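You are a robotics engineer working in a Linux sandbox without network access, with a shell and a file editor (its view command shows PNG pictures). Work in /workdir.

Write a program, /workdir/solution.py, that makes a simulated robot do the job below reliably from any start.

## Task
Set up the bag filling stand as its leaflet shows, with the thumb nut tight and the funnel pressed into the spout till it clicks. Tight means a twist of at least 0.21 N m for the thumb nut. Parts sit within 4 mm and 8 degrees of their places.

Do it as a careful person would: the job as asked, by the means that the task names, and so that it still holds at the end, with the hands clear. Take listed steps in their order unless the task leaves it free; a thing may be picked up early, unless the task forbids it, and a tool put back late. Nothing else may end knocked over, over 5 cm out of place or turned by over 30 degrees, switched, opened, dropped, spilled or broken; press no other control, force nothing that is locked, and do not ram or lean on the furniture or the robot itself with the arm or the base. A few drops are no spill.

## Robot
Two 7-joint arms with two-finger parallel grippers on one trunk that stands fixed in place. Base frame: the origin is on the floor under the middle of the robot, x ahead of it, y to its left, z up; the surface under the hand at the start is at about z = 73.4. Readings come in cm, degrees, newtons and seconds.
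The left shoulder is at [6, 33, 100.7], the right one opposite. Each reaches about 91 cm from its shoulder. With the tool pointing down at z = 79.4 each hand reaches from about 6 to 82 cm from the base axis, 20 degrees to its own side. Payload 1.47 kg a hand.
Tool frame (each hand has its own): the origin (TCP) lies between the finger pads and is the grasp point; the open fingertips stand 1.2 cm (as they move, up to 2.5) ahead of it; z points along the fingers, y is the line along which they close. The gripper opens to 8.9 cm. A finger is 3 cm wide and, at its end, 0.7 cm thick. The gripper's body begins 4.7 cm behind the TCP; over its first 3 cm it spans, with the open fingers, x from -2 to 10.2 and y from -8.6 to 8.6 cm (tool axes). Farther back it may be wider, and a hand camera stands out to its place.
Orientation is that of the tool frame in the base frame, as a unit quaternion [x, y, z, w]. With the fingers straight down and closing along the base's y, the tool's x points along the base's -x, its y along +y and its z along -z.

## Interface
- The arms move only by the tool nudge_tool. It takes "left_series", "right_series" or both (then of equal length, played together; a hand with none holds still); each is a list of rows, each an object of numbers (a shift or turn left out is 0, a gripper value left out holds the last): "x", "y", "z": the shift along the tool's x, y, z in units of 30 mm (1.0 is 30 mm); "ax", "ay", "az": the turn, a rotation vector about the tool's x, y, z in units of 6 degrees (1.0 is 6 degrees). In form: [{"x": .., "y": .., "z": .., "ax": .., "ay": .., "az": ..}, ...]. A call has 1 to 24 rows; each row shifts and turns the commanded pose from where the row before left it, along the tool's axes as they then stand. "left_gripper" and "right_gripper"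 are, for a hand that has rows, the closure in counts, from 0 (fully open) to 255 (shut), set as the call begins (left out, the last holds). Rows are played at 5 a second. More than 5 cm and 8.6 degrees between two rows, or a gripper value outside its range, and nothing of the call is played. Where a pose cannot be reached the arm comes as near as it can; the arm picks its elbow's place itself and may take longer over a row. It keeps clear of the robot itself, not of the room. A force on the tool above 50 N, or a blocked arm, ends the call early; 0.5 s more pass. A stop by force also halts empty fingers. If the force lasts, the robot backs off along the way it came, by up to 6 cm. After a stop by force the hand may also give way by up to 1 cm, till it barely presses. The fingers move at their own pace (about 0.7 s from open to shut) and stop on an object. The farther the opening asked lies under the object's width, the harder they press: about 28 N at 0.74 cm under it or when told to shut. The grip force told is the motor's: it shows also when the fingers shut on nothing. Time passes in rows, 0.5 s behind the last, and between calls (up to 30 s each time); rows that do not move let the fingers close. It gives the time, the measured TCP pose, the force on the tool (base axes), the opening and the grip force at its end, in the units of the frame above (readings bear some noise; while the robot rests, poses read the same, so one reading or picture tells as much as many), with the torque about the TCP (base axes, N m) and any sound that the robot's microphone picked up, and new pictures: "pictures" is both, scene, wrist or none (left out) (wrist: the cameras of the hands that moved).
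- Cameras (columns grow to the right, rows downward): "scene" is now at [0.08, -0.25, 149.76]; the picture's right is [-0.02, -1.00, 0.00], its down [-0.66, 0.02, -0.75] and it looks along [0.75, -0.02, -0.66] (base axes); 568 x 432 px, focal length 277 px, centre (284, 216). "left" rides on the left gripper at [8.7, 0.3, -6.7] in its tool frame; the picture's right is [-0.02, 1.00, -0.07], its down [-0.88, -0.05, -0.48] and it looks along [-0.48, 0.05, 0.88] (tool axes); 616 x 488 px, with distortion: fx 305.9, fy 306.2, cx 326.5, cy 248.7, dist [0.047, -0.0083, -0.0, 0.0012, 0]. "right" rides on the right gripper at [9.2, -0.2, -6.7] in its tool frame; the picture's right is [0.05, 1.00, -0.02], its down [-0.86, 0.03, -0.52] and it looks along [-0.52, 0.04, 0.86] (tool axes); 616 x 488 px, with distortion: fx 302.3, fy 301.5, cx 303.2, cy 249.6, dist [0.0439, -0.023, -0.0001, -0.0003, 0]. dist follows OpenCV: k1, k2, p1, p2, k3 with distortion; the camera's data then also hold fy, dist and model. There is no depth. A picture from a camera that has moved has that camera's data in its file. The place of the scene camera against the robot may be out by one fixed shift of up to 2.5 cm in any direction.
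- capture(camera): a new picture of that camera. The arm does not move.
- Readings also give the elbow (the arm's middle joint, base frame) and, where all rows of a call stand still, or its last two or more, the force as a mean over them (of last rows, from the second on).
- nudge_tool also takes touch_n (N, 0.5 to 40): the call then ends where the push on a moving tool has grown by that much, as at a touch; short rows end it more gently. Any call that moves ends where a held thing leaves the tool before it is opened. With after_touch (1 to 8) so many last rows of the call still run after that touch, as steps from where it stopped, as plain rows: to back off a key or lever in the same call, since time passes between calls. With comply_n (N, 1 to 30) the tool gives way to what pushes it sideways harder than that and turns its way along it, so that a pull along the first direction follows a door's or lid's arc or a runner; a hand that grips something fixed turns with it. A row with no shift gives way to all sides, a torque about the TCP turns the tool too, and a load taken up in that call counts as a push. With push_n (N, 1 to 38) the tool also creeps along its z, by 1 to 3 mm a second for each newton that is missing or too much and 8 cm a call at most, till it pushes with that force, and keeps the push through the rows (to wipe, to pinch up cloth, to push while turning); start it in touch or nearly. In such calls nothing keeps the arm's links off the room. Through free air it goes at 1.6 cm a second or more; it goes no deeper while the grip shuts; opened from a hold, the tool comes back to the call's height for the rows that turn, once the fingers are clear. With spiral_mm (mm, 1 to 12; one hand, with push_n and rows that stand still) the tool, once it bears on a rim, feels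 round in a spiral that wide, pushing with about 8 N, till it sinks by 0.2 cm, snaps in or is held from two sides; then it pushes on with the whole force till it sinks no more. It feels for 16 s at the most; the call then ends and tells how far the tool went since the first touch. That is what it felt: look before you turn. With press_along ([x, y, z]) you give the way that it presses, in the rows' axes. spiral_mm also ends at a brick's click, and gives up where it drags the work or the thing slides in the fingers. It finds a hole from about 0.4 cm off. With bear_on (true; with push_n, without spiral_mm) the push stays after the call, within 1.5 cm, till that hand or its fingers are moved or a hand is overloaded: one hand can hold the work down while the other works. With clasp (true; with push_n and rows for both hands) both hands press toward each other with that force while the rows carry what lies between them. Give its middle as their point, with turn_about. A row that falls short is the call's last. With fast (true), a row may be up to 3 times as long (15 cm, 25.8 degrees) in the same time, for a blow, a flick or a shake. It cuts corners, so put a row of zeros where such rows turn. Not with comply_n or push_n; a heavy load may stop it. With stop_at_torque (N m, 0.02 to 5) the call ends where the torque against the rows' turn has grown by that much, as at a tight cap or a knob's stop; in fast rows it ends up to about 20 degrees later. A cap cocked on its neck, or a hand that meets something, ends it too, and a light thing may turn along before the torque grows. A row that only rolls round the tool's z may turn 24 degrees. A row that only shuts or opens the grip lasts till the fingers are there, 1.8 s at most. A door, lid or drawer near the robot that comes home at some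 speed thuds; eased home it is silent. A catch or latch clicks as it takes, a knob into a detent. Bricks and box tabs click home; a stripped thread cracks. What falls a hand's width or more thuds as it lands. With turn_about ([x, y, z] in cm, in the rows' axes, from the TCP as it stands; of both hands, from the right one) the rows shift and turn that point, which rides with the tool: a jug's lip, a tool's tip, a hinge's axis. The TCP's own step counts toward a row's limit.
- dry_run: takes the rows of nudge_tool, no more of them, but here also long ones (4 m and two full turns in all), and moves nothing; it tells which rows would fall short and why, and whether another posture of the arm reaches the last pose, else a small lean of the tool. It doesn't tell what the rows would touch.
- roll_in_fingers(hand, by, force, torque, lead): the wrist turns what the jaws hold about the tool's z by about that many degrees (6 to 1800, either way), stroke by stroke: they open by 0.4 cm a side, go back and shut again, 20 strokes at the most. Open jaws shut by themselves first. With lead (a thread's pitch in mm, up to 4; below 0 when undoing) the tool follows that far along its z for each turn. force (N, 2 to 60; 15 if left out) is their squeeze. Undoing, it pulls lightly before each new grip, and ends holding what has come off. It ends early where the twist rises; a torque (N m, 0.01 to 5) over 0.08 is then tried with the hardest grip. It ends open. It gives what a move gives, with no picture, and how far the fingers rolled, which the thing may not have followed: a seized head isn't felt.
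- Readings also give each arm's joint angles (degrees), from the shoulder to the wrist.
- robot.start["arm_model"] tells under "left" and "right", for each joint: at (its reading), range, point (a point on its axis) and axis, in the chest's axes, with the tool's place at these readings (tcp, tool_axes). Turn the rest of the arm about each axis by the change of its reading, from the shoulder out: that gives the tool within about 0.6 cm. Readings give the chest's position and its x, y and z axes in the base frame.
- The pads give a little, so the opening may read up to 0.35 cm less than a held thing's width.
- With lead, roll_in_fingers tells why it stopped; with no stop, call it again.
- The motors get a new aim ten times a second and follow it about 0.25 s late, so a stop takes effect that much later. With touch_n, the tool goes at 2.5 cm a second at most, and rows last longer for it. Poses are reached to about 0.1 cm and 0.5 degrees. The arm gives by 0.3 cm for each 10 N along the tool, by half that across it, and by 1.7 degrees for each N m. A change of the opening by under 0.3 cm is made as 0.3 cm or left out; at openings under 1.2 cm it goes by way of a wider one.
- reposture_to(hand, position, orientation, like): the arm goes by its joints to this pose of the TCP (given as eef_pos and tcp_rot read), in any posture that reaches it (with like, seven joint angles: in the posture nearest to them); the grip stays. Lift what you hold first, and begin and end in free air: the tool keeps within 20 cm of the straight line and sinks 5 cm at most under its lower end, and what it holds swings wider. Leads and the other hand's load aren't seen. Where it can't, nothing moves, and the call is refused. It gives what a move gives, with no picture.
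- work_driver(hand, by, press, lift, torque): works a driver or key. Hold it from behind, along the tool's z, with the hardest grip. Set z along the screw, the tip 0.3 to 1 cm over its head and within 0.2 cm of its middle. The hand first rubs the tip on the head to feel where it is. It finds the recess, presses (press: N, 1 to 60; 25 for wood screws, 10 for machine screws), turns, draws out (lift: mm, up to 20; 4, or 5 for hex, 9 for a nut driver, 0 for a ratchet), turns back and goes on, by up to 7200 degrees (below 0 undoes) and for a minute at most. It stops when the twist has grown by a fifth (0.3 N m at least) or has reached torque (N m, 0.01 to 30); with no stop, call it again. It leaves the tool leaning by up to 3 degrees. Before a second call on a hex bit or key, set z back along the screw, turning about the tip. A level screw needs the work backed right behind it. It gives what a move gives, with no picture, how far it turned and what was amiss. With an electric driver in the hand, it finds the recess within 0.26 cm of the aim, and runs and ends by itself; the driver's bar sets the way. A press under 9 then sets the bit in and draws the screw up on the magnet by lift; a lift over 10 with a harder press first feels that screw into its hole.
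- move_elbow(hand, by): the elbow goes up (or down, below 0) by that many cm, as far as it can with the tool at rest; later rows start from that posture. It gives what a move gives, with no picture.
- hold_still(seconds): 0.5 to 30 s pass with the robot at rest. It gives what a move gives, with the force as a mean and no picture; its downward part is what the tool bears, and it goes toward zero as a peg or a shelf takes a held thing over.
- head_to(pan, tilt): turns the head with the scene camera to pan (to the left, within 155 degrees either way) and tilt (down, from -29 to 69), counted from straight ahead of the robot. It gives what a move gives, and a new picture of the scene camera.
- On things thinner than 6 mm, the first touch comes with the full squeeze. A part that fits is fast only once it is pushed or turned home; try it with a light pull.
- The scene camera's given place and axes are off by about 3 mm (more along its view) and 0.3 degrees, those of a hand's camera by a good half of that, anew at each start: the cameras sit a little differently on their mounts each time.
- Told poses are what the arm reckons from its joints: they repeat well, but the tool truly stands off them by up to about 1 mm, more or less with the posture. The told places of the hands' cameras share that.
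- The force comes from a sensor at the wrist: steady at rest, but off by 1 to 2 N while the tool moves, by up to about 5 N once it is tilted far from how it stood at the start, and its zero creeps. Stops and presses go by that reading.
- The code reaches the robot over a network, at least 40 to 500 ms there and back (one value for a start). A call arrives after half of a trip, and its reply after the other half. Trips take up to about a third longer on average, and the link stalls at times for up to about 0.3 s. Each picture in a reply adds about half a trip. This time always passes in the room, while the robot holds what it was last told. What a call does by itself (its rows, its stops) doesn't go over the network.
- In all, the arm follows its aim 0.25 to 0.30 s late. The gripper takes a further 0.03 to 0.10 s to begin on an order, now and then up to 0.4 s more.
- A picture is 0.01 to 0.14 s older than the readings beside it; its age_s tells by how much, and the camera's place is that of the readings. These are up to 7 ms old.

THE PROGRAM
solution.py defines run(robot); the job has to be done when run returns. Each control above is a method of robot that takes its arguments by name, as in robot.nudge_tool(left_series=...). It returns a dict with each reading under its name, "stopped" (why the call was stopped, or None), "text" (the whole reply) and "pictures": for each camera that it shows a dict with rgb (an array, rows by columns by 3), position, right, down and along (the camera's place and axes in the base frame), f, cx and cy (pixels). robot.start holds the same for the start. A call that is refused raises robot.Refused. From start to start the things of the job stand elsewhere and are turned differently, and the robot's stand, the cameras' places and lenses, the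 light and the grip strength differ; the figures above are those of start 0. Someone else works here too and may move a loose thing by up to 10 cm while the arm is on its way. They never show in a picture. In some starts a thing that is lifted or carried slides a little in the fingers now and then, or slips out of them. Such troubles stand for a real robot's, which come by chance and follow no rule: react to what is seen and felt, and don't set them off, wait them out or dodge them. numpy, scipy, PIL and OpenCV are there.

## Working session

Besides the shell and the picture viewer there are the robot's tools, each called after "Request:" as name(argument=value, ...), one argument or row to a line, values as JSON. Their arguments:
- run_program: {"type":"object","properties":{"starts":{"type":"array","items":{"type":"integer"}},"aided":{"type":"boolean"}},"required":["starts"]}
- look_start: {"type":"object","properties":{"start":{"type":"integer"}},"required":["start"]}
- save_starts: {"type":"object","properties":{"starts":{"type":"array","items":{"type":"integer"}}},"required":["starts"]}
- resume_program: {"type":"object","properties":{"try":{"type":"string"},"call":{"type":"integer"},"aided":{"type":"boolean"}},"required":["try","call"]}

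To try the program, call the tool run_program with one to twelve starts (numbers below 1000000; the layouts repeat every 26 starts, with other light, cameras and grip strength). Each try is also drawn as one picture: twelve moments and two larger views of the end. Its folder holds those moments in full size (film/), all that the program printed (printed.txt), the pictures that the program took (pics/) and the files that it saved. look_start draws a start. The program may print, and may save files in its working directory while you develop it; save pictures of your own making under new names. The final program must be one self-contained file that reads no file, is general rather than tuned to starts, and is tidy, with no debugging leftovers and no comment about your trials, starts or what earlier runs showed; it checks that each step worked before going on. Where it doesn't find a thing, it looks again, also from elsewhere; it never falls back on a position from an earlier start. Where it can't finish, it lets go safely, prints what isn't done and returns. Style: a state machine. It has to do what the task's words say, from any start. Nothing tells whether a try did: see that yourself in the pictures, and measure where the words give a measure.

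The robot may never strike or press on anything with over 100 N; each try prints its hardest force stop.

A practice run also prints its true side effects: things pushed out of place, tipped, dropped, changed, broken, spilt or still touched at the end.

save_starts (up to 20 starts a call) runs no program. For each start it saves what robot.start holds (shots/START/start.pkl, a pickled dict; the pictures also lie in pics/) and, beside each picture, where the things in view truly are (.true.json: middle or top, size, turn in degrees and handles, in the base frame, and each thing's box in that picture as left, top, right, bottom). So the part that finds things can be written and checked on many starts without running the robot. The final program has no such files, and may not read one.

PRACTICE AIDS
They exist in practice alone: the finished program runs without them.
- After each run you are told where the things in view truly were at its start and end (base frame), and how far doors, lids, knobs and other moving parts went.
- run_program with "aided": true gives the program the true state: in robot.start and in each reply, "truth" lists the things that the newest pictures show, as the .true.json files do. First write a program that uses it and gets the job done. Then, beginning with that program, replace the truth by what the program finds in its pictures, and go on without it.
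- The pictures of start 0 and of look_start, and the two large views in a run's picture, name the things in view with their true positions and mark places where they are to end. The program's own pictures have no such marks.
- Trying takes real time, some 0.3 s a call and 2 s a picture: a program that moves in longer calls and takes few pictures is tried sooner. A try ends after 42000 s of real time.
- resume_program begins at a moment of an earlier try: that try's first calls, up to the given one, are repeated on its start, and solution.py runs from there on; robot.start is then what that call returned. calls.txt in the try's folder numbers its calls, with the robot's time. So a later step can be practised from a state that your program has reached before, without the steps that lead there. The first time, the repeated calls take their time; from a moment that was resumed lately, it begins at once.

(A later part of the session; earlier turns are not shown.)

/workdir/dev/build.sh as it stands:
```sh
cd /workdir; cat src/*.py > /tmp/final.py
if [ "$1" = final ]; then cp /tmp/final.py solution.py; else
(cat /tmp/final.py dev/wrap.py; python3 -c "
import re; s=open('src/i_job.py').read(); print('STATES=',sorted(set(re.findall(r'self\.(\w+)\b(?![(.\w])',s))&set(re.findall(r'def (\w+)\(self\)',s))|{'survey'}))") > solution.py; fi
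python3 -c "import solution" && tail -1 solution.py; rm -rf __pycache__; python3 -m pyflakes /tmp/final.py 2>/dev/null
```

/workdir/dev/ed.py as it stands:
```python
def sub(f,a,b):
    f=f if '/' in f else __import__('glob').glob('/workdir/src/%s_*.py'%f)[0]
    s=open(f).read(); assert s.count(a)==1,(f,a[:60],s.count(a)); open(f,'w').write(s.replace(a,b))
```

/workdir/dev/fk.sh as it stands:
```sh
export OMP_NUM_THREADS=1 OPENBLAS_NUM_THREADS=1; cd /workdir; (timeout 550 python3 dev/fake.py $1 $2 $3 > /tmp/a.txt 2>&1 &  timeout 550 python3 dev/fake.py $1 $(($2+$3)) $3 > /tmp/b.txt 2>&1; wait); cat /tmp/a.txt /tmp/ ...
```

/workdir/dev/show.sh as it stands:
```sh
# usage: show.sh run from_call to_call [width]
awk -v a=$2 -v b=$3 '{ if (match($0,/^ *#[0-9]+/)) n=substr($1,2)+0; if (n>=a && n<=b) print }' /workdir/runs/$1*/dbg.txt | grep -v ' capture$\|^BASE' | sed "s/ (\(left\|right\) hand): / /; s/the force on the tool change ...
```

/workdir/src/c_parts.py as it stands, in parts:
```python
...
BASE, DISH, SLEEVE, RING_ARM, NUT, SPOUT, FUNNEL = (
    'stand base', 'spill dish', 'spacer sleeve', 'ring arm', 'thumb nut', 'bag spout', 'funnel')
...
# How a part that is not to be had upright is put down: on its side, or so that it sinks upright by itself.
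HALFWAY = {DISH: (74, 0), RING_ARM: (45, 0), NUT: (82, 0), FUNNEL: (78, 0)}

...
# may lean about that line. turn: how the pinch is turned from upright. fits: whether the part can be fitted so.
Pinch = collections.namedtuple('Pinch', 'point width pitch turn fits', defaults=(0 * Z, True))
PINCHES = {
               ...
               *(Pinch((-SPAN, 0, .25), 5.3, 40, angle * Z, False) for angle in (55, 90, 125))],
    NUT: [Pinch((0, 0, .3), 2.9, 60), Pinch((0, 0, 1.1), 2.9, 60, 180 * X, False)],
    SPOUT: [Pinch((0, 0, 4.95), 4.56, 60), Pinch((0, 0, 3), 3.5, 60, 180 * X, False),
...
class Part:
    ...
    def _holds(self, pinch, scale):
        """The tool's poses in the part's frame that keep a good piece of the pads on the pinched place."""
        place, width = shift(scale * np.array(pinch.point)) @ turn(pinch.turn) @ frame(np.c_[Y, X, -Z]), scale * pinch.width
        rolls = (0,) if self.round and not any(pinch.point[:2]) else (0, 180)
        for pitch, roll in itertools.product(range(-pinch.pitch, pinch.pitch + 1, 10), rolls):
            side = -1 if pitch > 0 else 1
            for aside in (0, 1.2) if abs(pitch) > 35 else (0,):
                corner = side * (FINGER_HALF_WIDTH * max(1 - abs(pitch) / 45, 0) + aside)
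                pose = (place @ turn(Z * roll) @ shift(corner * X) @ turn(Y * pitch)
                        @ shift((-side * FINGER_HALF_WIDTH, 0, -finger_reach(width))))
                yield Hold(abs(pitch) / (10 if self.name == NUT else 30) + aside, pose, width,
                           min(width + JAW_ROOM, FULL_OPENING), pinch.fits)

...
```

```bash
cd /workdir && awk '/plan thumb/{f=1} /nut is in its place/{f=0} f' runs/033_start16/dbg.txt | grep -v ' capture$\|^BASE' | sed "s/ (\(left\|right\) hand): / /; s/the force on the tool changed by as much as was asked[^']*/TOUCH/; s/'\(left\|right\)_gripper'/g/; s/; the commanded[^']*//; s/{'hand.*orientation[^}]*}/REPOSTURE/; s/^ *//; s/, / /g; s/ T \[[^]]*\]//" | cut -c1-170 | head -130
```

```text
plan thumb nut 19.1 left pitch 120 yaw/lean -60.89978751381314 [-52.43 -29.18   0.  ] staged 0.2s
STATE approach call 46 real 236
#47 t372 travel r rows17 {} [34.14 -57.14 104.78] F [-0.4 0.5 -0.2] w 8.84 0.0  q [-16 -22 -20 124  -7  77 -33]
#48 t374 travel l rows0 REPOSTURE [34.06 56.97 104.85] F [-0.5 -1.0 0.2] w 8.89 0.0  q [-38 -21  -1 124   0  76 -39]
#49 t378 travel l rows13 {} [56.06 22.98 107.84] F [-0.9 -1.0 -0.5] w 8.89 0.0  q [-16   7  30  91  -3  82  14]
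#50 t379 travel l rows0 REPOSTURE [56.04 22.93 107.85] F [-0.8 -1.1 -0.6] w 8.89 0.1  q [10  6  0 91  0 82 11]
#51 t384 travel l rows17 {g: 116} [48.3 -10.06 84.79] F [-0.3 -0.1 -0.2] w 4.89 0.2  q [  33   22    9  121  145   24 -161]
track True thumb nut like 0.63 thumb nut err [ 0.03 -0.24 -0.14] tilt 180.0/180 0.1s
locate True funnel like 0.67 funnel err [ 0.03 -0.3   0.08] tilt 0.5/0 4.6s
STATE choose call 52 real 254
plan thumb nut 19.1 left pitch 120 yaw/lean -26.35986994510036 [-26.64 -53.76   0.  ] staged 0.2s
STATE approach call 52 real 255
#53 t393 travel l rows0 REPOSTURE [48.26 -10.08 84.82] F [-0.4 -0.1 -0.3] w 4.89 0.0  q [-19  68  75 132  24 -42 -84]
#54 t396 travel l rows13 {g: 116} [45.9 -12.79 84.8] F [-0.3 -0.6 0.5] w 4.89 0.0  q [ 15  66  65 115  41 -79 -59]
track True thumb nut like 0.62 thumb nut err [ 0.02 -0.05 -0.14] tilt 180.0/180 0.1s
#56 t398 travel l rows4 {g: 116} [45.96 -12.56 77.79] F [-0.3 0.5 -0.1] w 4.89 0.0  q [ 17  74  57 113  32 -79 -55]
track True thumb nut like 0.60 thumb nut err [ 0.06 -0.08 -0.14] tilt 180.0/180 0.1s
locate True funnel like 0.54 funnel err [ 0.05 -0.19 -0.08] tilt 0.0/0 4.8s
STATE choose call 57 real 271
plan thumb nut 19.2 left pitch 120 yaw/lean -100.0666311715106 [-59.08  10.49   0.  ] staged 0.3s
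STATE approach call 57 real 271
#58 t408 travel l rows20 {g: 116} [52.04 -9.51 84.8] F [0.0 -0.5 -0.7] w 4.89 0.1  q [ -23   58   63  109   22   24 -102]
track True thumb nut like 0.54 thumb nut err [-0.16 -0.29 -0.14] tilt 180.0/180 0.1s
#60 t410 travel l rows0 REPOSTURE [52.09 -9.47 84.85] F [-0.5 -0.4 -0.7] w 4.89 0.1  q [   4   37   28  105   67   44 -127]
#61 t411 travel l rows4 {g: 116} [51.77 -9.86 77.76] F [-0.1 -0.8 -0.4] w 4.89 0.1  q [   5   47   28  102   69   40 -135]
track True thumb nut like 0.59 thumb nut err [-0.1  -0.25 -0.14] tilt 180.0/180 0.1s
STATE take call 62 real 281
#63 t413 move l rows1 {} [51.92 -9.62 77.77] F [-0.4 -0.9 -0.8] w 4.89 0.1 
#64 t415 move l rows6 {'touch_n': 4} [51.08 -13.97 75.35] F [-0.3 -0.5 -0.7] w 4.89 0.1 
#65 t416 set_opening l rows1 {g: 255} [51.07 -13.96 75.34] F [-0.46 -0.63 -0.64] w 2.83 28.1 
#66 t418 move l rows4 {'touch_n': 8} [51.12 -13.98 78.34] F [-0.4 -0.6 -0.6] w 2.83 27.8 
STATE set_down call 66 real 287
#67 t422 travel l rows17 {} [44.34 -10.97 78.72] F [-1.0 -0.9 -0.4] w 2.83 28.0  q [ 79  53 -26  77 -12  71 -55]
held 0.65 d [-0.04 -0.01 -0.02] [0.18 0.21 0.21] thumb nut err [-0.05  0.15 -0.13] tilt 82.1/82 0.2s
#69 t427 lower l rows17 {'touch_n': 4} [44.27 -10.99 75.48] F [-0.7 -1.2 1.0] w 2.83 28.3 {'stopped': '17 TOUCH'}
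#70 t428 set_opening l rows1 {g: 131} [44.27 -10.98 75.48] F [-0.87 -1.02 0.4] w 4.37 0.0 
#71 t430 move l rows5 {} [42.72 -13.63 79.41] F [-0.8 -1.0 0.1] w 4.37 0.1 
track True thumb nut like 0.62 thumb nut err [-0.22 -0.24 -0.03] tilt 90.0/90 0.0s
STATE choose call 72 real 300
plan thumb nut 10.9 left pitch 50 yaw/lean 58.635587191666914 [-34.23  20.7    0.  ]  0.1s
STATE approach call 72 real 300
#73 t436 travel l rows24 {g: 116} [46.42 -6.87 84.9] F [-0.5 -0.7 -0.6] w 4.84 0.0  q [ 67  29 -33 104  41  56  21]
#74 t438 travel l rows10 {g: 116} [47.81 -4.22 86.96] F [-1.0 -1.9 -0.7] w 4.84 0.1  q [ 56  30 -34 103  60  72  52]
track True thumb nut like 0.70 thumb nut err [-0.17 -0.17 -0.03] tilt 90.0/90 0.0s
locate True bag spout like 0.55 bag spout err [-0.32 -0.44 -0.17] tilt 0.0/0 2.3s
STATE choose call 75 real 309
plan thumb nut 11.8 left pitch 50 yaw/lean -120.76143804464772 [-34.44  20.34   0.  ]  0.1s
STATE approach call 75 real 309
#76 t443 travel l rows0 REPOSTURE [47.82 -4.22 86.98] F [-0.5 -1.1 -0.9] w 4.84 0.0  q [ 16  26  13 105  40  58  62]
#77 t448 travel l rows24 {g: 116} [47.83 -4.12 86.8] F [-0.5 -1.3 -0.6] w 4.84 0.0  q [  -6   31   40  107   25   51 -108]
track True thumb nut like 0.51 thumb nut err [-0.17 -0.2  -0.03] tilt 90.0/90 0.0s
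#79 t450 travel l rows4 {g: 116} [47.89 -4.08 79.94] F [-0.8 -1.2 -0.9] w 4.84 0.0  q [  -4   39   38  107   23   44 -111]
track True thumb nut like 0.55 thumb nut err [-0.2  -0.21 -0.03] tilt 90.0/90 0.0s
STATE take call 80 real 319
#81 t453 move l rows6 {'touch_n': 4} [46.19 -6.97 76.16] F [-0.9 -0.8 -0.8] w 4.84 0.1 
#82 t454 move l rows1 {} [46.2 -6.86 76.17] F [-0.7 -1.0 -0.6] w 4.84 0.0 
#83 t455 set_opening l rows1 {g: 255} [46.2 -6.86 76.16] F [-0.44 -1.05 -0.72] w 2.73 27.8 
#84 t457 move l rows4 {'touch_n': 8} [46.19 -6.82 79.18] F [-0.6 -0.9 -0.8] w 2.73 28.2 
STATE carry call 84 real 325
held 0.54 d [-0.66 -0.02  0.6 ] [ 0.59 -2.17 -0.05] thumb nut err [-0.09 -0.03 -0.9 ] tilt 87.6/90 0.2s
#86 t463 travel l rows24 {} [65.06 -10.65 90.71] F [-0.6 -1.3 -0.4] w 2.44 27.9  q [25 39  7 82 41 36 38]
#87 t466 travel l rows13 {} [74.82 -12.56 96.69] F [-0.4 -0.4 -0.7] w 2.44 27.6  q [ 34  51  -7  58  49  35 119]
STATE align call 87 real 335
held 0.00 d [-0.03 -0.   -0.01] [-0.05 -0.03  0.08] thumb nut err [ 0.21 -0.77  0.2 ] tilt 0.2/3 0.2s
>> Setback: the thumb nut is not in the fingers as it was.
STATE recover call 88 real 336
STATE choose call 88 real 336
STATE carry call 88 real 336
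held 0.00 d [ 0.03 -0.    0.01] [ 0.04 -0.04 -0.01] thumb nut err [ 0.19 -0.75  0.15] tilt 0.1/3 0.2s
#90 t468 travel l rows3 {} [74.82 -12.59 96.87] F [-0.8 -0.8 -0.4] w 2.44 27.9  q [ 34  51  -7  57  48  36 120]
STATE align call 90 real 339
held 0.00 d [ 0. -0.  0.] [-0.03 -0.04  0.13] thumb nut err [ 0.28 -0.78  0.23] tilt 0.4/4 0.2s
>> Setback: the thumb nut is not in the fingers as it was.
STATE recover call 91 real 341
STATE put_back call 91 real 341
STATE set_down call 91 real 341
#92 t474 travel l rows24 {} [44.22 -7.63 80.79] F [-0.9 -0.7 -0.5] w 2.44 28.0  q [ 43  22   7 135  17 -12 -15]
#93 t475 travel l rows1 {} [44.26 -7.66 80.83] F [-0.7 -0.54 -0.46] w 2.44 28.2  q [ 43  22   7 135  17 -12 -15]
held 0.56 d [ 0.08 -0.    0.33] [ 0.7  -0.06 -0.5 ] thumb nut err [-0.14  0.02 -0.97] tilt 82.1/85 0.2s
#95 t476 move l rows1 {} [44.05 -7.47 81.03] F [-0.7 -0.2 -0.7] w 2.44 27.8 
#96 t480 lower l rows17 {'touch_n': 4} [43.99 -7.49 77.5] F [-0.8 -0.5 -0.6] w 2.44 27.5 
#97 t481 set_opening l rows1 {g: 142} [43.98 -7.49 77.5] F [-0.93 -0.53 -0.59] w 3.93 0.0 
#98 t483 move l rows5 {} [42.14 -5.33 81.6] F [-0.4 -0.6 -0.4] w 3.93 0.0 
track True thumb nut like 0.65 thumb nut err [-0.01 -0.08 -0.03] tilt 90.0/90 0.0s
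STATE choose call 99 real 358
plan thumb nut 10.2 right pitch 40 yaw/lean -42.06300534523724 [-33.32 -37.28   0.  ]  0.1s
STATE approach call 99 real 358
#100 t488 travel l rows20 {} [34.32 57.08 104.61] F [-0.7 -1.3 -0.7] w 3.93 0.1  q [-38 -20  -2 124   0  76 -40]
#101 t493 travel r rows17 {g: 116} [40.69 -4.61 86.0] F [-0.4 -0.2 0.4] w 4.84 0.0  q [-47 -51 102 130   1  44  98]
track True thumb nut like 0.62 thumb nut err [ 0.06  0.05 -0.03] tilt 90.0/90 0.0s
locate True bag spout like 0.57 bag spout err [-0.03  0.07 -0.17] tilt 0.0/0 1.8s
STATE choose call 102 real 367
plan thumb nut 11.2 right pitch 60 yaw/lean 139.40775754137456 [-19.35 -22.93   0.  ]  0.1s
STATE approach call 102 real 367
#103 t500 travel r rows24 {g: 116} [41.7 -5.53 86.66] F [-0.1 0.3 0.1] w 4.84 0.1  q [-72 -11 121 131 -31  46 -53]
#104 t502 travel r rows3 {g: 116} [41.74 -5.61 86.7] F [-0.3 0.1 0.5] w 4.84 0.0  q [-74  -9 122 131 -30  46 -68]
track True thumb nut like 0.74 thumb nut err [ 0.04  0.03 -0.03] tilt 90.0/90 0.0s
#106 t505 travel r rows0 REPOSTURE [41.77 -5.57 86.72] F [0.0 0.1 0.4] w 4.84 0.1  q [ 52   5  -2 130 -39  50 -62]
#107 t507 travel r rows4 {g: 116} [41.75 -5.76 79.66] F [-0.2 0.3 0.6] w 4.84 0.1  q [ 55  14  -7 132 -45  41 -55]
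track True thumb nut like 0.67 thumb nut err [ 0.03  0.08 -0.03] tilt 90.0/90 0.0s
STATE take call 108 real 379
#109 t510 move r rows5 {'touch_n': 4} [43.71 -7.16 75.37] F [-0.3 0.5 0.3] w 4.84 0.0 
#110 t511 move r rows1 {} [43.68 -7.3 75.38] F [-0.4 0.5 0.2] w 4.84 0.0 
#111 t512 set_opening r rows1 {g: 255} [43.65 -7.25 75.52] F [-1.63 0.28 3.48] w 2.96 27.9 
#112 t514 move r rows4 {'touch_n': 8} [43.62 -7.25 78.37] F [-0.8 0.2 0.1] w 2.96 28.1 
STATE carry call 112 real 384
held 0.73 d [0.12 0.05 0.06] [-0.16  0.4  -0.34] thumb nut err [-0.04  0.17 -0.06] tilt 89.5/90 0.2s
#114 t520 travel r rows24 {} [74.74 -15.42 96.78] F [-0.2 -0.5 0.1] w 2.96 27.9  q [   2   28    8   92 -134    0  130]
STATE align call 114 real 391
held 0.68 d [-0.08  0.01 -0.04] [ 0.24  0.44 -0.06] thumb nut err [-0.02 -0.08  0.05] tilt 0.8/1 0.3s
track_stand True stand base like 0.00 stand base err [ 0.09 -0.01 -0.15] tilt 0.0/0 yaw -60.9/-61.0 0.1s
#116 t522 move r rows5 {} [74.83 -15.34 92.68] F [-0.2 -0.1 0.0] w 2.96 27.7 
held 0.69 d [-0.01  0.01 -0.  ] [ 0.25  0.64 -0.13] thumb nut err [0.06 0.07 0.03] tilt 0.8/1 0.2s
track_stand True stand base like 0.00 stand base err [ 0.17 -0.13 -0.15] tilt 0.0/0 yaw -60.3/-61.0 0.1s
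#118 t523 move r rows1 {} [74.92 -15.48 92.72] F [-0.3 -0.4 0.3] w 2.96 27.6 
STATE insert call 118 real 397
#119 t526 lower r rows11 {'touch_n': 4} [74.9 -15.44 91.54] F [0.1 0.9 -0.3] w 2.96 28.0 {'stopped': '9 TOUCH'}
#120 t527 set_opening r rows1 {g: 127} [74.9 -15.55 91.55] F [-0.18 -0.14 0.04] w 4.47 0.1 
#121 t529 move r rows6 {} [70.77 -16.38 94.17] F [-0.1 -0.4 0.1] w 4.47 0.0 
STATE inspect call 121 real 403
#123 t537 travel r rows11 {} [55.91 -23.03 107.64] F [-0.3 0.2 0.1] w 4.47 0.1  q [-48  12  67  92 -11  82  19]
#124 t540 travel r rows0 REPOSTURE [55.86 -23.04 107.59] F [0.3 0.4 0.0] w 4.47 0.1  q [ 9  5  2 92  0 81 11]
#125 t543 travel r rows13 {g: 0} [71.45 -14.99 102.45] F [-0.1 0.1 0.1] w 8.89 0.0  q [  9  30  10  70 -10  65 -49]
track_stand True stand base like 0.67 stand base err [ 0.07 -0.03 -0.15] tilt 0.0/0 yaw -60.8/-61.0 0.1s
seated True thumb nut like 0.79 thumb nut err [-0.06  0.03  0.14] tilt 0.5/0 0.1s offset [-0.05  0.03  0.15]
```

```bash
cd /workdir && python3 - <<'EOF'
exec(open('dev/ed.py').read())
if 'pinch.aside' not in open('src/c_parts.py').read():
    sub('c','''Pinch = collections.namedtuple('Pinch', 'point width pitch turn fits', defaults=(0 * Z, True))''',
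'''# aside: how far steeply leaning fingers may stay short of the point.
Pinch = collections.namedtuple('Pinch', 'point width pitch turn fits aside', defaults=(0 * Z, True, 1.2))''')
    sub('c','''    NUT: [Pinch((0, 0, .3), 2.9, 60), Pinch((0, 0, 1.1), 2.9, 60, 180 * X, False)],''',
'''    NUT: [Pinch((0, 0, .3), 2.9, 60, aside=.55), Pinch((0, 0, .3), 3.05, 60, 18 * Z, False, .55),
          Pinch((0, 0, 1.1), 2.9, 60, 180 * X, False, .55)],''')
    sub('c','for aside in (0, 1.2) if','for aside in (0, pinch.aside) if')
    sub('c','NUT: (82, 0)','NUT: (85, 0)')
EOF
sh dev/fk.sh o3 0 12 . | cut -c1-110; sh dev/build.sh | cut -c1-50
```

```text
o3 ok 13 of 24
0 ok   81/1s [ 59 -22] nut1:l9.8S nut0:r1.1 [38 -9]
1 FAIL 90/16s [ 68 -20] nut2:-inf the thumb nut had to be drawn into the open. nut2:-inf the thumb nut had to 
2 ok   83/3s [59 14] nut2:l19.4S nut1:r10.2 [41 -3]
3 ok   77/2s [58 12] nut2:r19.1S nut1:r10.5 [41  7]
4 FAIL 95/20s [62 22] nut1:-inf the thumb nut had to be drawn into the open. nut1:-inf the thumb nut had to be
5 FAIL 82/2s [66  0] nut1:-inf the thumb nut had to be drawn into the open. nut1:-inf the thumb nut had to be 
6 ok   73/2s [60 -7] nut2:l19.1S nut1:l10.5 [ 42 -10]
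7 FAIL 138/9s [67 12] nut1:-inf the thumb nut had to be drawn into the open. nut1:-inf the thumb nut had to be
8 ok   84/1s [ 68 -11] nut1:r10.0S nut0:r3.7 [50  8]
9 FAIL 86/14s [59  1] nut1:-inf the thumb nut had to be drawn into the open. nut1:-inf the thumb nut had to be
10 ok   67/2s [58 15] nut2:l19.0S nut0:l1.5 [65 33]
11 ok   74/2s [62  4] nut2:l19.3S nut1:l10.6 [46 21]
12 FAIL 54/21s [ 68 -15] nut2:-inf the right hand has no free way. nut2:-inf the right hand has no free way. n
13 FAIL 88/6s [66 13] nut2:-inf the thumb nut had to be drawn into the open. nut2:-inf the thumb nut had to be
14 ok   83/3s [60  6] nut2:r18.9S !LIMIT approach right [  0  26  75 111  73 -19 -91] from [-40 -21   0 125   
15 ok   67/1s [66 -7] nut1:r11.4S nut0:r2.4 [ 50 -16]
16 FAIL 91/3s [ 61 -20] nut1:-inf the thumb nut had to be drawn into the open. nut1:-inf the thumb nut had to 
17 ok   79/1s [57  1] nut2:r18.9S !LIMIT approach right [ 26  -7  27 153  52 -10 -25] from [-40 -21   0 125   
18 FAIL 90/20s [ 65 -11] nut1:-inf the thumb nut had to be drawn into the open. nut1:-inf the thumb nut had to
19 ok   71/1s [ 68 -11] nut1:r9.9S nut0:r2.5 [45  3]
20 FAIL 90/4s [ 61 -20] nut1:-inf the thumb nut had to be drawn into the open. nut1:-inf the thumb nut had to 
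21 ok   85/4s [63  9] nut1:r10.0S nut0:l2.3 [45 22]
22 ok   72/2s [ 58 -22] nut2:l19.6S nut0:r1.7 [56 -3]
23 FAIL 93/9s [ 64 -18] nut1:-inf the thumb nut had to be drawn into the open. nut1:-inf the thumb nut had to 
STATES= ['align', 'approach', 'carry', 'check_nut'
```

```bash
cd /workdir && ls && ls src dev && wc -l src/*.py && grep -n "aside" src/*.py | cut -c1-220
```

```text
dev
pics
runs
shots
solution.py
src
start0
dev:
__pycache__
basemove.py
build.sh
cal.pkl
cfg.py
cfg0.py
collect.py
data.py
ed.py
exp1.py
exp2.py
exp3.py
fake.py
final_v1.py
fk.sh
geo.py
held.pkl
ins.sh
lib0.py
m.png
m2.png
mont.py
shapefit.py
show.sh
slides.py
sum.sh
t_ba.py
t_cal.py
t_col.py
t_dims.py
t_find.py
t_held.py
t_home.py
t_hue.py
t_mc.py
t_nut16.py
t_nut16b.py
t_nutall.py
t_nutfalse.py
t_nuthold.py
t_ring.py
t_search.py
t_slides.py
t_st.py
t_swing.py
t_way.py
t_world.py
t_zoom.py
vt.py
wrap.py

src:
a_geometry.py
b_shapes.py
c_parts.py
d_kinematics.py
e_vision.py
f_hand.py
g_planner.py
h_world.py
i_job.py
   86 src/a_geometry.py
   86 src/b_shapes.py
  182 src/c_parts.py
   74 src/d_kinematics.py
  297 src/e_vision.py
  189 src/f_hand.py
   74 src/g_planner.py
  385 src/h_world.py
  449 src/i_job.py
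 1822 total
src/c_parts.py:60:# aside: how far steeply leaning fingers may stay short of the point.
src/c_parts.py:61:Pinch = collections.namedtuple('Pinch', 'point width pitch turn fits aside', defaults=(0 * Z, True, 1.2))
src/c_parts.py:68:    NUT: [Pinch((0, 0, .3), 2.9, 60, aside=.55), Pinch((0, 0, .3), 3.05, 60, 18 * Z, False, .55),
src/c_parts.py:104:            for aside in (0, pinch.aside) if abs(pitch) > 35 else (0,):
src/c_parts.py:105:                corner = side * (FINGER_HALF_WIDTH * max(1 - abs(pitch) / 45, 0) + aside)
src/c_parts.py:108:                yield Hold(abs(pitch) / (10 if self.name == NUT else 30) + aside, pose, width,
src/d_kinematics.py:21:        self.wrist_back, self.wrist_aside = -wrist_in_tool[2], np.linalg.norm(wrist_in_tool[:2])
src/d_kinematics.py:52:                                      np.linalg.norm(seen[..., :2], axis=-1) - self.wrist_aside)
src/g_planner.py:28:        From under something, the way up begins with a step aside.
src/g_planner.py:36:        asides = [[]] + [between(start, shift(5 * way) @ start, 1.5) for way in (-X, Y, -Y, X) if covered]
src/g_planner.py:37:        for aside, height, turns in itertools.product(asides, self.table + np.arange(6, 46, 3), (0, 1, -1)):
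src/g_planner.py:38:            foot = [start, *aside][-1]
src/g_planner.py:40:            legs = [aside + between(foot, over[0], 3.2), between(*over, 3.8, turns), between(over[1], goal, 3.2)]
src/h_world.py:39:        aside, behind = (points - middle) @ level, (middle - points) @ normal * np.sign(normal[2])
src/h_world.py:40:        abreast = (aside > span[0] - 1) & (aside < span[-1] + 1)
src/h_world.py:139:            found += [self.fit(part, shift(0.7 * aside) @ pose, views, spread, (3, 2, 1.2))
src/h_world.py:140:                      for _, pose in distinct(part, found, 3) for aside in (X, -X, Y, -Y)]
src/i_job.py:134:        ahead, *asides = SURVEYS[self.setbacks % len(SURVEYS)]
src/i_job.py:136:            stations += [self.look_down(hand, (ahead, hand.outward * aside), SURVEY_HEIGHT) for aside in asides]
```

```bash
cd /workdir && cat dev/build.sh; cat dev/cfg.py | head -50; echo ----; cat dev/cfg0.py; cat dev/fk.sh; cat dev/ed.py
```

```text
cd /workdir; cat src/*.py > /tmp/final.py
if [ "$1" = final ]; then cp /tmp/final.py solution.py; else
(cat /tmp/final.py dev/wrap.py; python3 -c "
import re; s=open('src/i_job.py').read(); print('STATES=',sorted(set(re.findall(r'self\.(\w+)\b(?![(.\w])',s))&set(re.findall(r'def (\w+)\(self\)',s))|{'survey'}))") > solution.py; fi
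python3 -c "import solution" && tail -1 solution.py; rm -rf __pycache__; python3 -m pyflakes /tmp/final.py 2>/dev/null
SAVE=('choose','carry','align','insert','inspect','recover','reach_nut','take','set_down')
LIMIT=3600
if not hasattr(World,'_m'):
    World._m=World.missing
    World.missing=lambda s:[p for p in s._m() if getattr(s,'ready',0) or p.name not in(DISH,SLEEVE,RING_ARM)]
def HOOK(job,name):
    w=job.world
    if name=='choose' and not getattr(w,'ready',0):
        w.ready=1
        for n in(DISH,SLEEVE,RING_ARM):
            p=w.parts[n]; w.put(p,w.seat(p)@turn(Y*-6*(n==RING_ARM)))
        V=job.look_twice(w.parts[RING_ARM])
        for n in(DISH,SLEEVE,RING_ARM):
            w.seated(w.parts[n],V); w.parts[n].found=True; w.fitted.append(n)
----
SAVE=('choose','carry','align','insert','inspect','grip_nut','press_funnel','recover','reach_nut','tighten_nut','check_stand','take','check_nut')
RESUME=('014_start2',49,'carry')
LIMIT=3600
export OMP_NUM_THREADS=1 OPENBLAS_NUM_THREADS=1; cd /workdir; (timeout 550 python3 dev/fake.py $1 $2 $3 > /tmp/a.txt 2>&1 &  timeout 550 python3 dev/fake.py $1 $(($2+$3)) $3 > /tmp/b.txt 2>&1; wait); cat /tmp/a.txt /tmp/b.txt > /tmp/c.txt; echo "$1 ok $(grep -c ' ok ' /tmp/c.txt) of $(wc -l < /tmp/c.txt)"; grep "${4:-FAIL\|LIMIT\|Setb\|Error}" /tmp/c.txt | sed 's/ R\(\*[0-9]*\)\?//g; s/Setback: //g' | cut -c1-200
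def sub(f,a,b):
    f=f if '/' in f else __import__('glob').glob('/workdir/src/%s_*.py'%f)[0]
    s=open(f).read(); assert s.count(a)==1,(f,a[:60],s.count(a)); open(f,'w').write(s.replace(a,b))
```

```bash
cd /workdir && cat src/c_parts.py
```

```text
# ----------------------------------------------------------------------------
# The stand and its parts. Each stands on its origin with z up. The base's
# origin is under the post, and its ring lies toward -x.
# ----------------------------------------------------------------------------

BASE, DISH, SLEEVE, RING_ARM, NUT, SPOUT, FUNNEL = (
    'stand base', 'spill dish', 'spacer sleeve', 'ring arm', 'thumb nut', 'bag spout', 'funnel')
LEAFLET_ORDER = (DISH, SLEEVE, RING_ARM, NUT, SPOUT, FUNNEL)
SWINGING = (RING_ARM, SPOUT, FUNNEL)

SPAN, PLATE, POST_TOP = 7.89, 1.15, 16.92
SLEEVE_LENGTH, ARM_HEIGHT, NUT_HEIGHT, SPOUT_HEIGHT, SPOUT_TUBE, FUNNEL_NECK = 12.87, 1.5, 1.4, 6.25, 4.7, 1.4
NUT_LEAD_IN, THREAD_PITCH = 0.44, 0.125
ARM_TOP = PLATE + SLEEVE_LENGTH + ARM_HEIGHT

PIECES = {
    BASE: [cuboid((-13.35, -6.16, 0), (2.32, 6.16, PLATE)),
           lathe([(3.9, PLATE), (4.31, PLATE), (4.31, 1.82), (3.9, 1.82)], at=-SPAN * X),
           lathe([(0, PLATE), (.57, PLATE), (.57, 15.35), (.42, ARM_TOP), (0, ARM_TOP)], 4),
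           lathe([(0, ARM_TOP), (.36, ARM_TOP), (.36, POST_TOP), (0, POST_TOP)], 16)],
    DISH: [lathe([(0, 0), (3.79, 0), (3.79, .75), (4.39, 2.5), (4.08, 2.5), (3.52, .88), (3.5, .88), (3.5, .4), (0, .4)])],
    SLEEVE: [lathe([(.89, 0), (1.26, 0), (1.26, SLEEVE_LENGTH), (.89, SLEEVE_LENGTH)], 32)],
    RING_ARM: [lathe([(1.86, 0), (2.65, 0), (2.65, ARM_HEIGHT), (1.86, ARM_HEIGHT)], at=-SPAN * X),
               cuboid((-5.4, -1.03, 0), (-1.53, 1.03, ARM_HEIGHT)),
               lathe([(.64, 0), (1.53, 0), (1.53, ARM_HEIGHT), (.64, ARM_HEIGHT)], 4)],
    NUT: [lathe([(.41, 0), (.83, 0), (.83, .21), (1.34, .21), (1.46, .39), (1.46, 1.2), (1.34, 1.39), (.83, 1.39),
                 (.83, NUT_HEIGHT), (.41, NUT_HEIGHT)], 10)],
    SPOUT: [lathe([(1.4, 0), (1.59, 0), (1.75, .45), (1.75, SPOUT_TUBE), (2.28, SPOUT_TUBE), (2.28, SPOUT_HEIGHT),
                   (1.52, SPOUT_HEIGHT)], 32)],
    FUNNEL: [lathe([(1.2, 0), (1.39, 0), (1.39, FUNNEL_NECK), (1.98, FUNNEL_NECK), (1.98, 2.44), (1.5, 2.44),
                    (5.09, 6.22), (5.14, 7.66), (4.88, 7.66), (4.88, 6.27), (1.17, 2.46)])],
}

# A hue (None for grey), how far it may stray, the share of the part that shows it, and how light a grey may be.
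Paint = collections.namedtuple('Paint', 'hue stray share lightest', defaults=(None, 0, 1, np.inf))
GREY, BLACK = Paint(), Paint(lightest=0)
PAINT = {BASE: GREY, DISH: Paint(5, 30, .85), SLEEVE: BLACK, RING_ARM: Paint(-120, 35, .85),
         NUT: Paint(77, 25, .25), SPOUT: GREY, FUNNEL: Paint(33, 28, .85)}

# The ways in which each part can lie on the table, as turns about x and then y. The first is upright.
RESTS = {BASE: [(0, 0)], DISH: [(0, 0), (180, 0)], SLEEVE: [(0, 0), (90, 0)], RING_ARM: [(0, 0), (90, 6.8)],
         NUT: [(0, 0), (0, 90), (180, 0)], SPOUT: [(0, 0), (83, 0), (180, 0)], FUNNEL: [(0, 0), (59, 0), (180, 0)]}

# How a part that is not to be had upright is put down: on its side, or so that it sinks upright by itself.
HALFWAY = {DISH: (74, 0), RING_ARM: (45, 0), NUT: (85, 0), FUNNEL: (78, 0)}

# The part that each one goes onto, its place there, and how far above that place the two first meet.
SEATS = {
    BASE: (None, (0, 0, 0), 0),
    DISH: (BASE, (-SPAN, 0, PLATE + .05), 0.65),
    SLEEVE: (BASE, (0, 0, PLATE + .05), POST_TOP - PLATE),
    RING_ARM: (BASE, (0, 0, ARM_TOP - ARM_HEIGHT + .05), POST_TOP - ARM_TOP + ARM_HEIGHT),
    NUT: (BASE, (0, 0, POST_TOP - NUT_LEAD_IN), NUT_LEAD_IN),
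    SPOUT: (RING_ARM, (-SPAN, 0, ARM_HEIGHT - SPOUT_TUBE), SPOUT_TUBE),
    FUNNEL: (SPOUT, (0, 0, SPOUT_HEIGHT - FUNNEL_NECK), FUNNEL_NECK),
}

# point: what the finger ends reach, closing along x. width: what lies between the pads. pitch: how far the hand
# may lean about that line. turn: how the pinch is turned from upright. fits: whether the part can be fitted so.
# aside: how far steeply leaning fingers may stay short of the point.
Pinch = collections.namedtuple('Pinch', 'point width pitch turn fits aside', defaults=(0 * Z, True, 1.2))
PINCHES = {
    BASE: [],
    DISH: [Pinch((3.62, 0, 1.1), .6, 30, 17 * Y), Pinch((0, 0, 1.1), 8.05, 65, 180 * X, False)],
    SLEEVE: [Pinch((0, 0, 9.8), 2.52, 60)],
    RING_ARM: [Pinch((0, 0, .25), 3.06, 40, 90 * Z), Pinch((-3.5, .4, .75), 1.5, 20, 120 * unit((1, -1, 1)), False),
               *(Pinch((-SPAN, 0, .25), 5.3, 40, angle * Z, False) for angle in (55, 90, 125))],
    NUT: [Pinch((0, 0, .3), 2.9, 60, aside=.55), Pinch((0, 0, .3), 3.05, 60, 18 * Z, False, .55),
          Pinch((0, 0, 1.1), 2.9, 60, 180 * X, False, .55)],
    SPOUT: [Pinch((0, 0, 4.95), 4.56, 60), Pinch((0, 0, 3), 3.5, 60, 180 * X, False),
            Pinch((0, .7, 2.6), 3.5, 20, 90 * X, False), Pinch((0, .7, 5), 4.56, 20, 90 * X, False)],
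    FUNNEL: [Pinch((4.86, 0, 6.05), .55, 60), Pinch((0, 0, 2.2), 3.96, 50, 180 * X, False),
             Pinch((0, .6, 1.3), 3.96, 10, 100 * X, False)],
}

Hold = collections.namedtuple('Hold', 'cost pose width opening fits')


class Part:
    """A part at its true size: its shape, the ways to hold it, and where it is believed to be."""

    def __init__(self, name, scale):
        self.name, self.pose, self.found = name, None, False
        self.shape = Shape(*(scale * piece for piece in PIECES[name]))
        self.hub = scale * np.array((-SPAN, 0, PLATE)) if name == BASE else self.shape.middle
        *self.rests, self.halfway = [self.grounded(turn(Y * pitch) @ turn(X * roll) @ shift(-self.hub), 0)
                                     for roll, pitch in [*RESTS[name], HALFWAY.get(name, RESTS[name][:2][-1])]]
        self.host, seat, entry = SEATS[name]
        self.seat, self.entry = shift(scale * np.array(seat)), scale * entry
        self.round = name not in (BASE, RING_ARM)
        count = 1 if not self.round else 10 if name == NUT else 24
        flips = (0, 180) if name in (SLEEVE, RING_ARM) else (0,)
        self.symmetries = np.array([turn(X * flip, self.hub) @ turn(Z * 360 * i / count)
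                                    for flip in flips for i in range(count)])
        self.holds = sorted((hold for pinch in PINCHES[name] for hold in self._holds(pinch, scale)),
                            key=lambda hold: hold.cost)

    def _holds(self, pinch, scale):
        """The tool's poses in the part's frame that keep a good piece of the pads on the pinched place."""
        place, width = shift(scale * np.array(pinch.point)) @ turn(pinch.turn) @ frame(np.c_[Y, X, -Z]), scale * pinch.width
        rolls = (0,) if self.round and not any(pinch.point[:2]) else (0, 180)
        for pitch, roll in itertools.product(range(-pinch.pitch, pinch.pitch + 1, 10), rolls):
            side = -1 if pitch > 0 else 1
            for aside in (0, pinch.aside) if abs(pitch) > 35 else (0,):
                corner = side * (FINGER_HALF_WIDTH * max(1 - abs(pitch) / 45, 0) + aside)
                pose = (place @ turn(Z * roll) @ shift(corner * X) @ turn(Y * pitch)
                        @ shift((-side * FINGER_HALF_WIDTH, 0, -finger_reach(width))))
                yield Hold(abs(pitch) / (10 if self.name == NUT else 30) + aside, pose, width,
                           min(width + JAW_ROOM, FULL_OPENING), pinch.fits)

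    def grounded(self, pose, level):
        return shift(Z * (level - apply(pose, self.shape.corners)[:, 2].min())) @ pose

    def tumbles(self):
        """Poses in which the part may have come to lie on or against something, but for their turn about z."""
        rolls, pitches = ((0,), range(0, 181, 18)) if self.round else ((-60, -25, 0, 25, 60), range(-60, 61, 15))
        return [self.grounded(turn(Y * pitch) @ turn(X * roll) @ shift(-self.hub), level)
                for roll in rolls for pitch in pitches for level in (0, 2)]

    def nearest_rest(self, pose):
        """The index of the rest that the pose is nearest to, and the pose tipped into that rest."""
        ups = np.array([(rest @ self.symmetries)[:, 2, :3] for rest in self.rests])
        index, symmetry = np.unravel_index((ups @ pose[2, :3]).argmax(), ups.shape[:2])
        up = ups[index, symmetry]
        if self.round:
            up = unit(pose[2, :3] * [1, 1, 0]) * np.hypot(*up[:2]) + up * Z
        return index, turn(swing(pose[:3, :3] @ up, Z), apply(pose, self.hub)) @ pose

    def paints(self, pose):
        """The colours by which the part is known in that pose, the main one first. The nut has brass on top only."""
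        if self.name != NUT or pose[2, 2] > 0.5:
            return [PAINT[self.name]]
        return [BLACK] if pose[2, 2] > -0.5 else [BLACK, PAINT[NUT]._replace(share=0)]

    def skin(self):
        return apply(self.pose, self.shape.skin)

    def place(self):
        return apply(self.pose, self.hub)


# ----------------------------------------------------------------------------
# The gripper's shape, in the tool's frame
# ----------------------------------------------------------------------------

FULL_OPENING, FINGER_HALF_WIDTH = 8.87, 1.5
JAW_ROOM, RELEASE, BACK_OFF = 2.0, 1.5, 5.0


def finger_reach(opening):
    return float(np.interp(opening, [0, 1.9, 3.3, 4.7, 5.8, 6.8, 7.9, FULL_OPENING],
                           [2.44, 2.52, 2.47, 2.32, 2.14, 1.92, 1.59, 1.21]))


def gripper_boxes(opening, camera):
    """Boxes (low and high corners) round the fingers, their links, the body, the camera and the wrist."""
    tip, pad, half = finger_reach(opening), min(opening, FULL_OPENING) / 2, FINGER_HALF_WIDTH
    finger = np.array([[(-half, pad, tip - 1.1), (half, pad + 0.7, tip)],
                       [(-half, pad, tip - 4.0), (half, pad + 1.3, tip - 1.1)],
                       [(-half, pad, tip - 5.7), (half, pad + 2.8, tip - 4.0)],
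                       [(-half, pad, -9.0), (half, 5.4 + 0.8 * pad, tip - 5.7)]])
    body = np.array([[(-2.6, -5.3, -8), (2.6, 5.3, -4.7)],
                     [(-5.9, -5.3, -19), (3.8, 5.3, -8)],
                     [camera + (-1.8, -1.8, -3.3), camera + (2.6, 1.8, 1.0)],
                     [(3, -1.5, -12.5), (camera[0], 1.5, camera[2] - 1.2)],
                     [(-11, -11, -33), (11, 11, -20)]])
    return np.sort(np.concatenate([finger, finger * [1, -1, 1], body]), axis=1)


def gap_to_boxes(points, boxes):
    """The least distance from the points to the boxes; below zero where one lies inside."""
    least = np.inf
    for low, high in boxes:
        outside = np.maximum(low - points, points - high)
        worst = outside.max(1)
        near = worst < min(least, 6.0)
        if near.any():
            gaps = np.linalg.norm(np.maximum(outside[near], 0), axis=1) + np.minimum(worst[near], 0)
            least = min(least, gaps.min())
    return float(min(least, 6.0))
```

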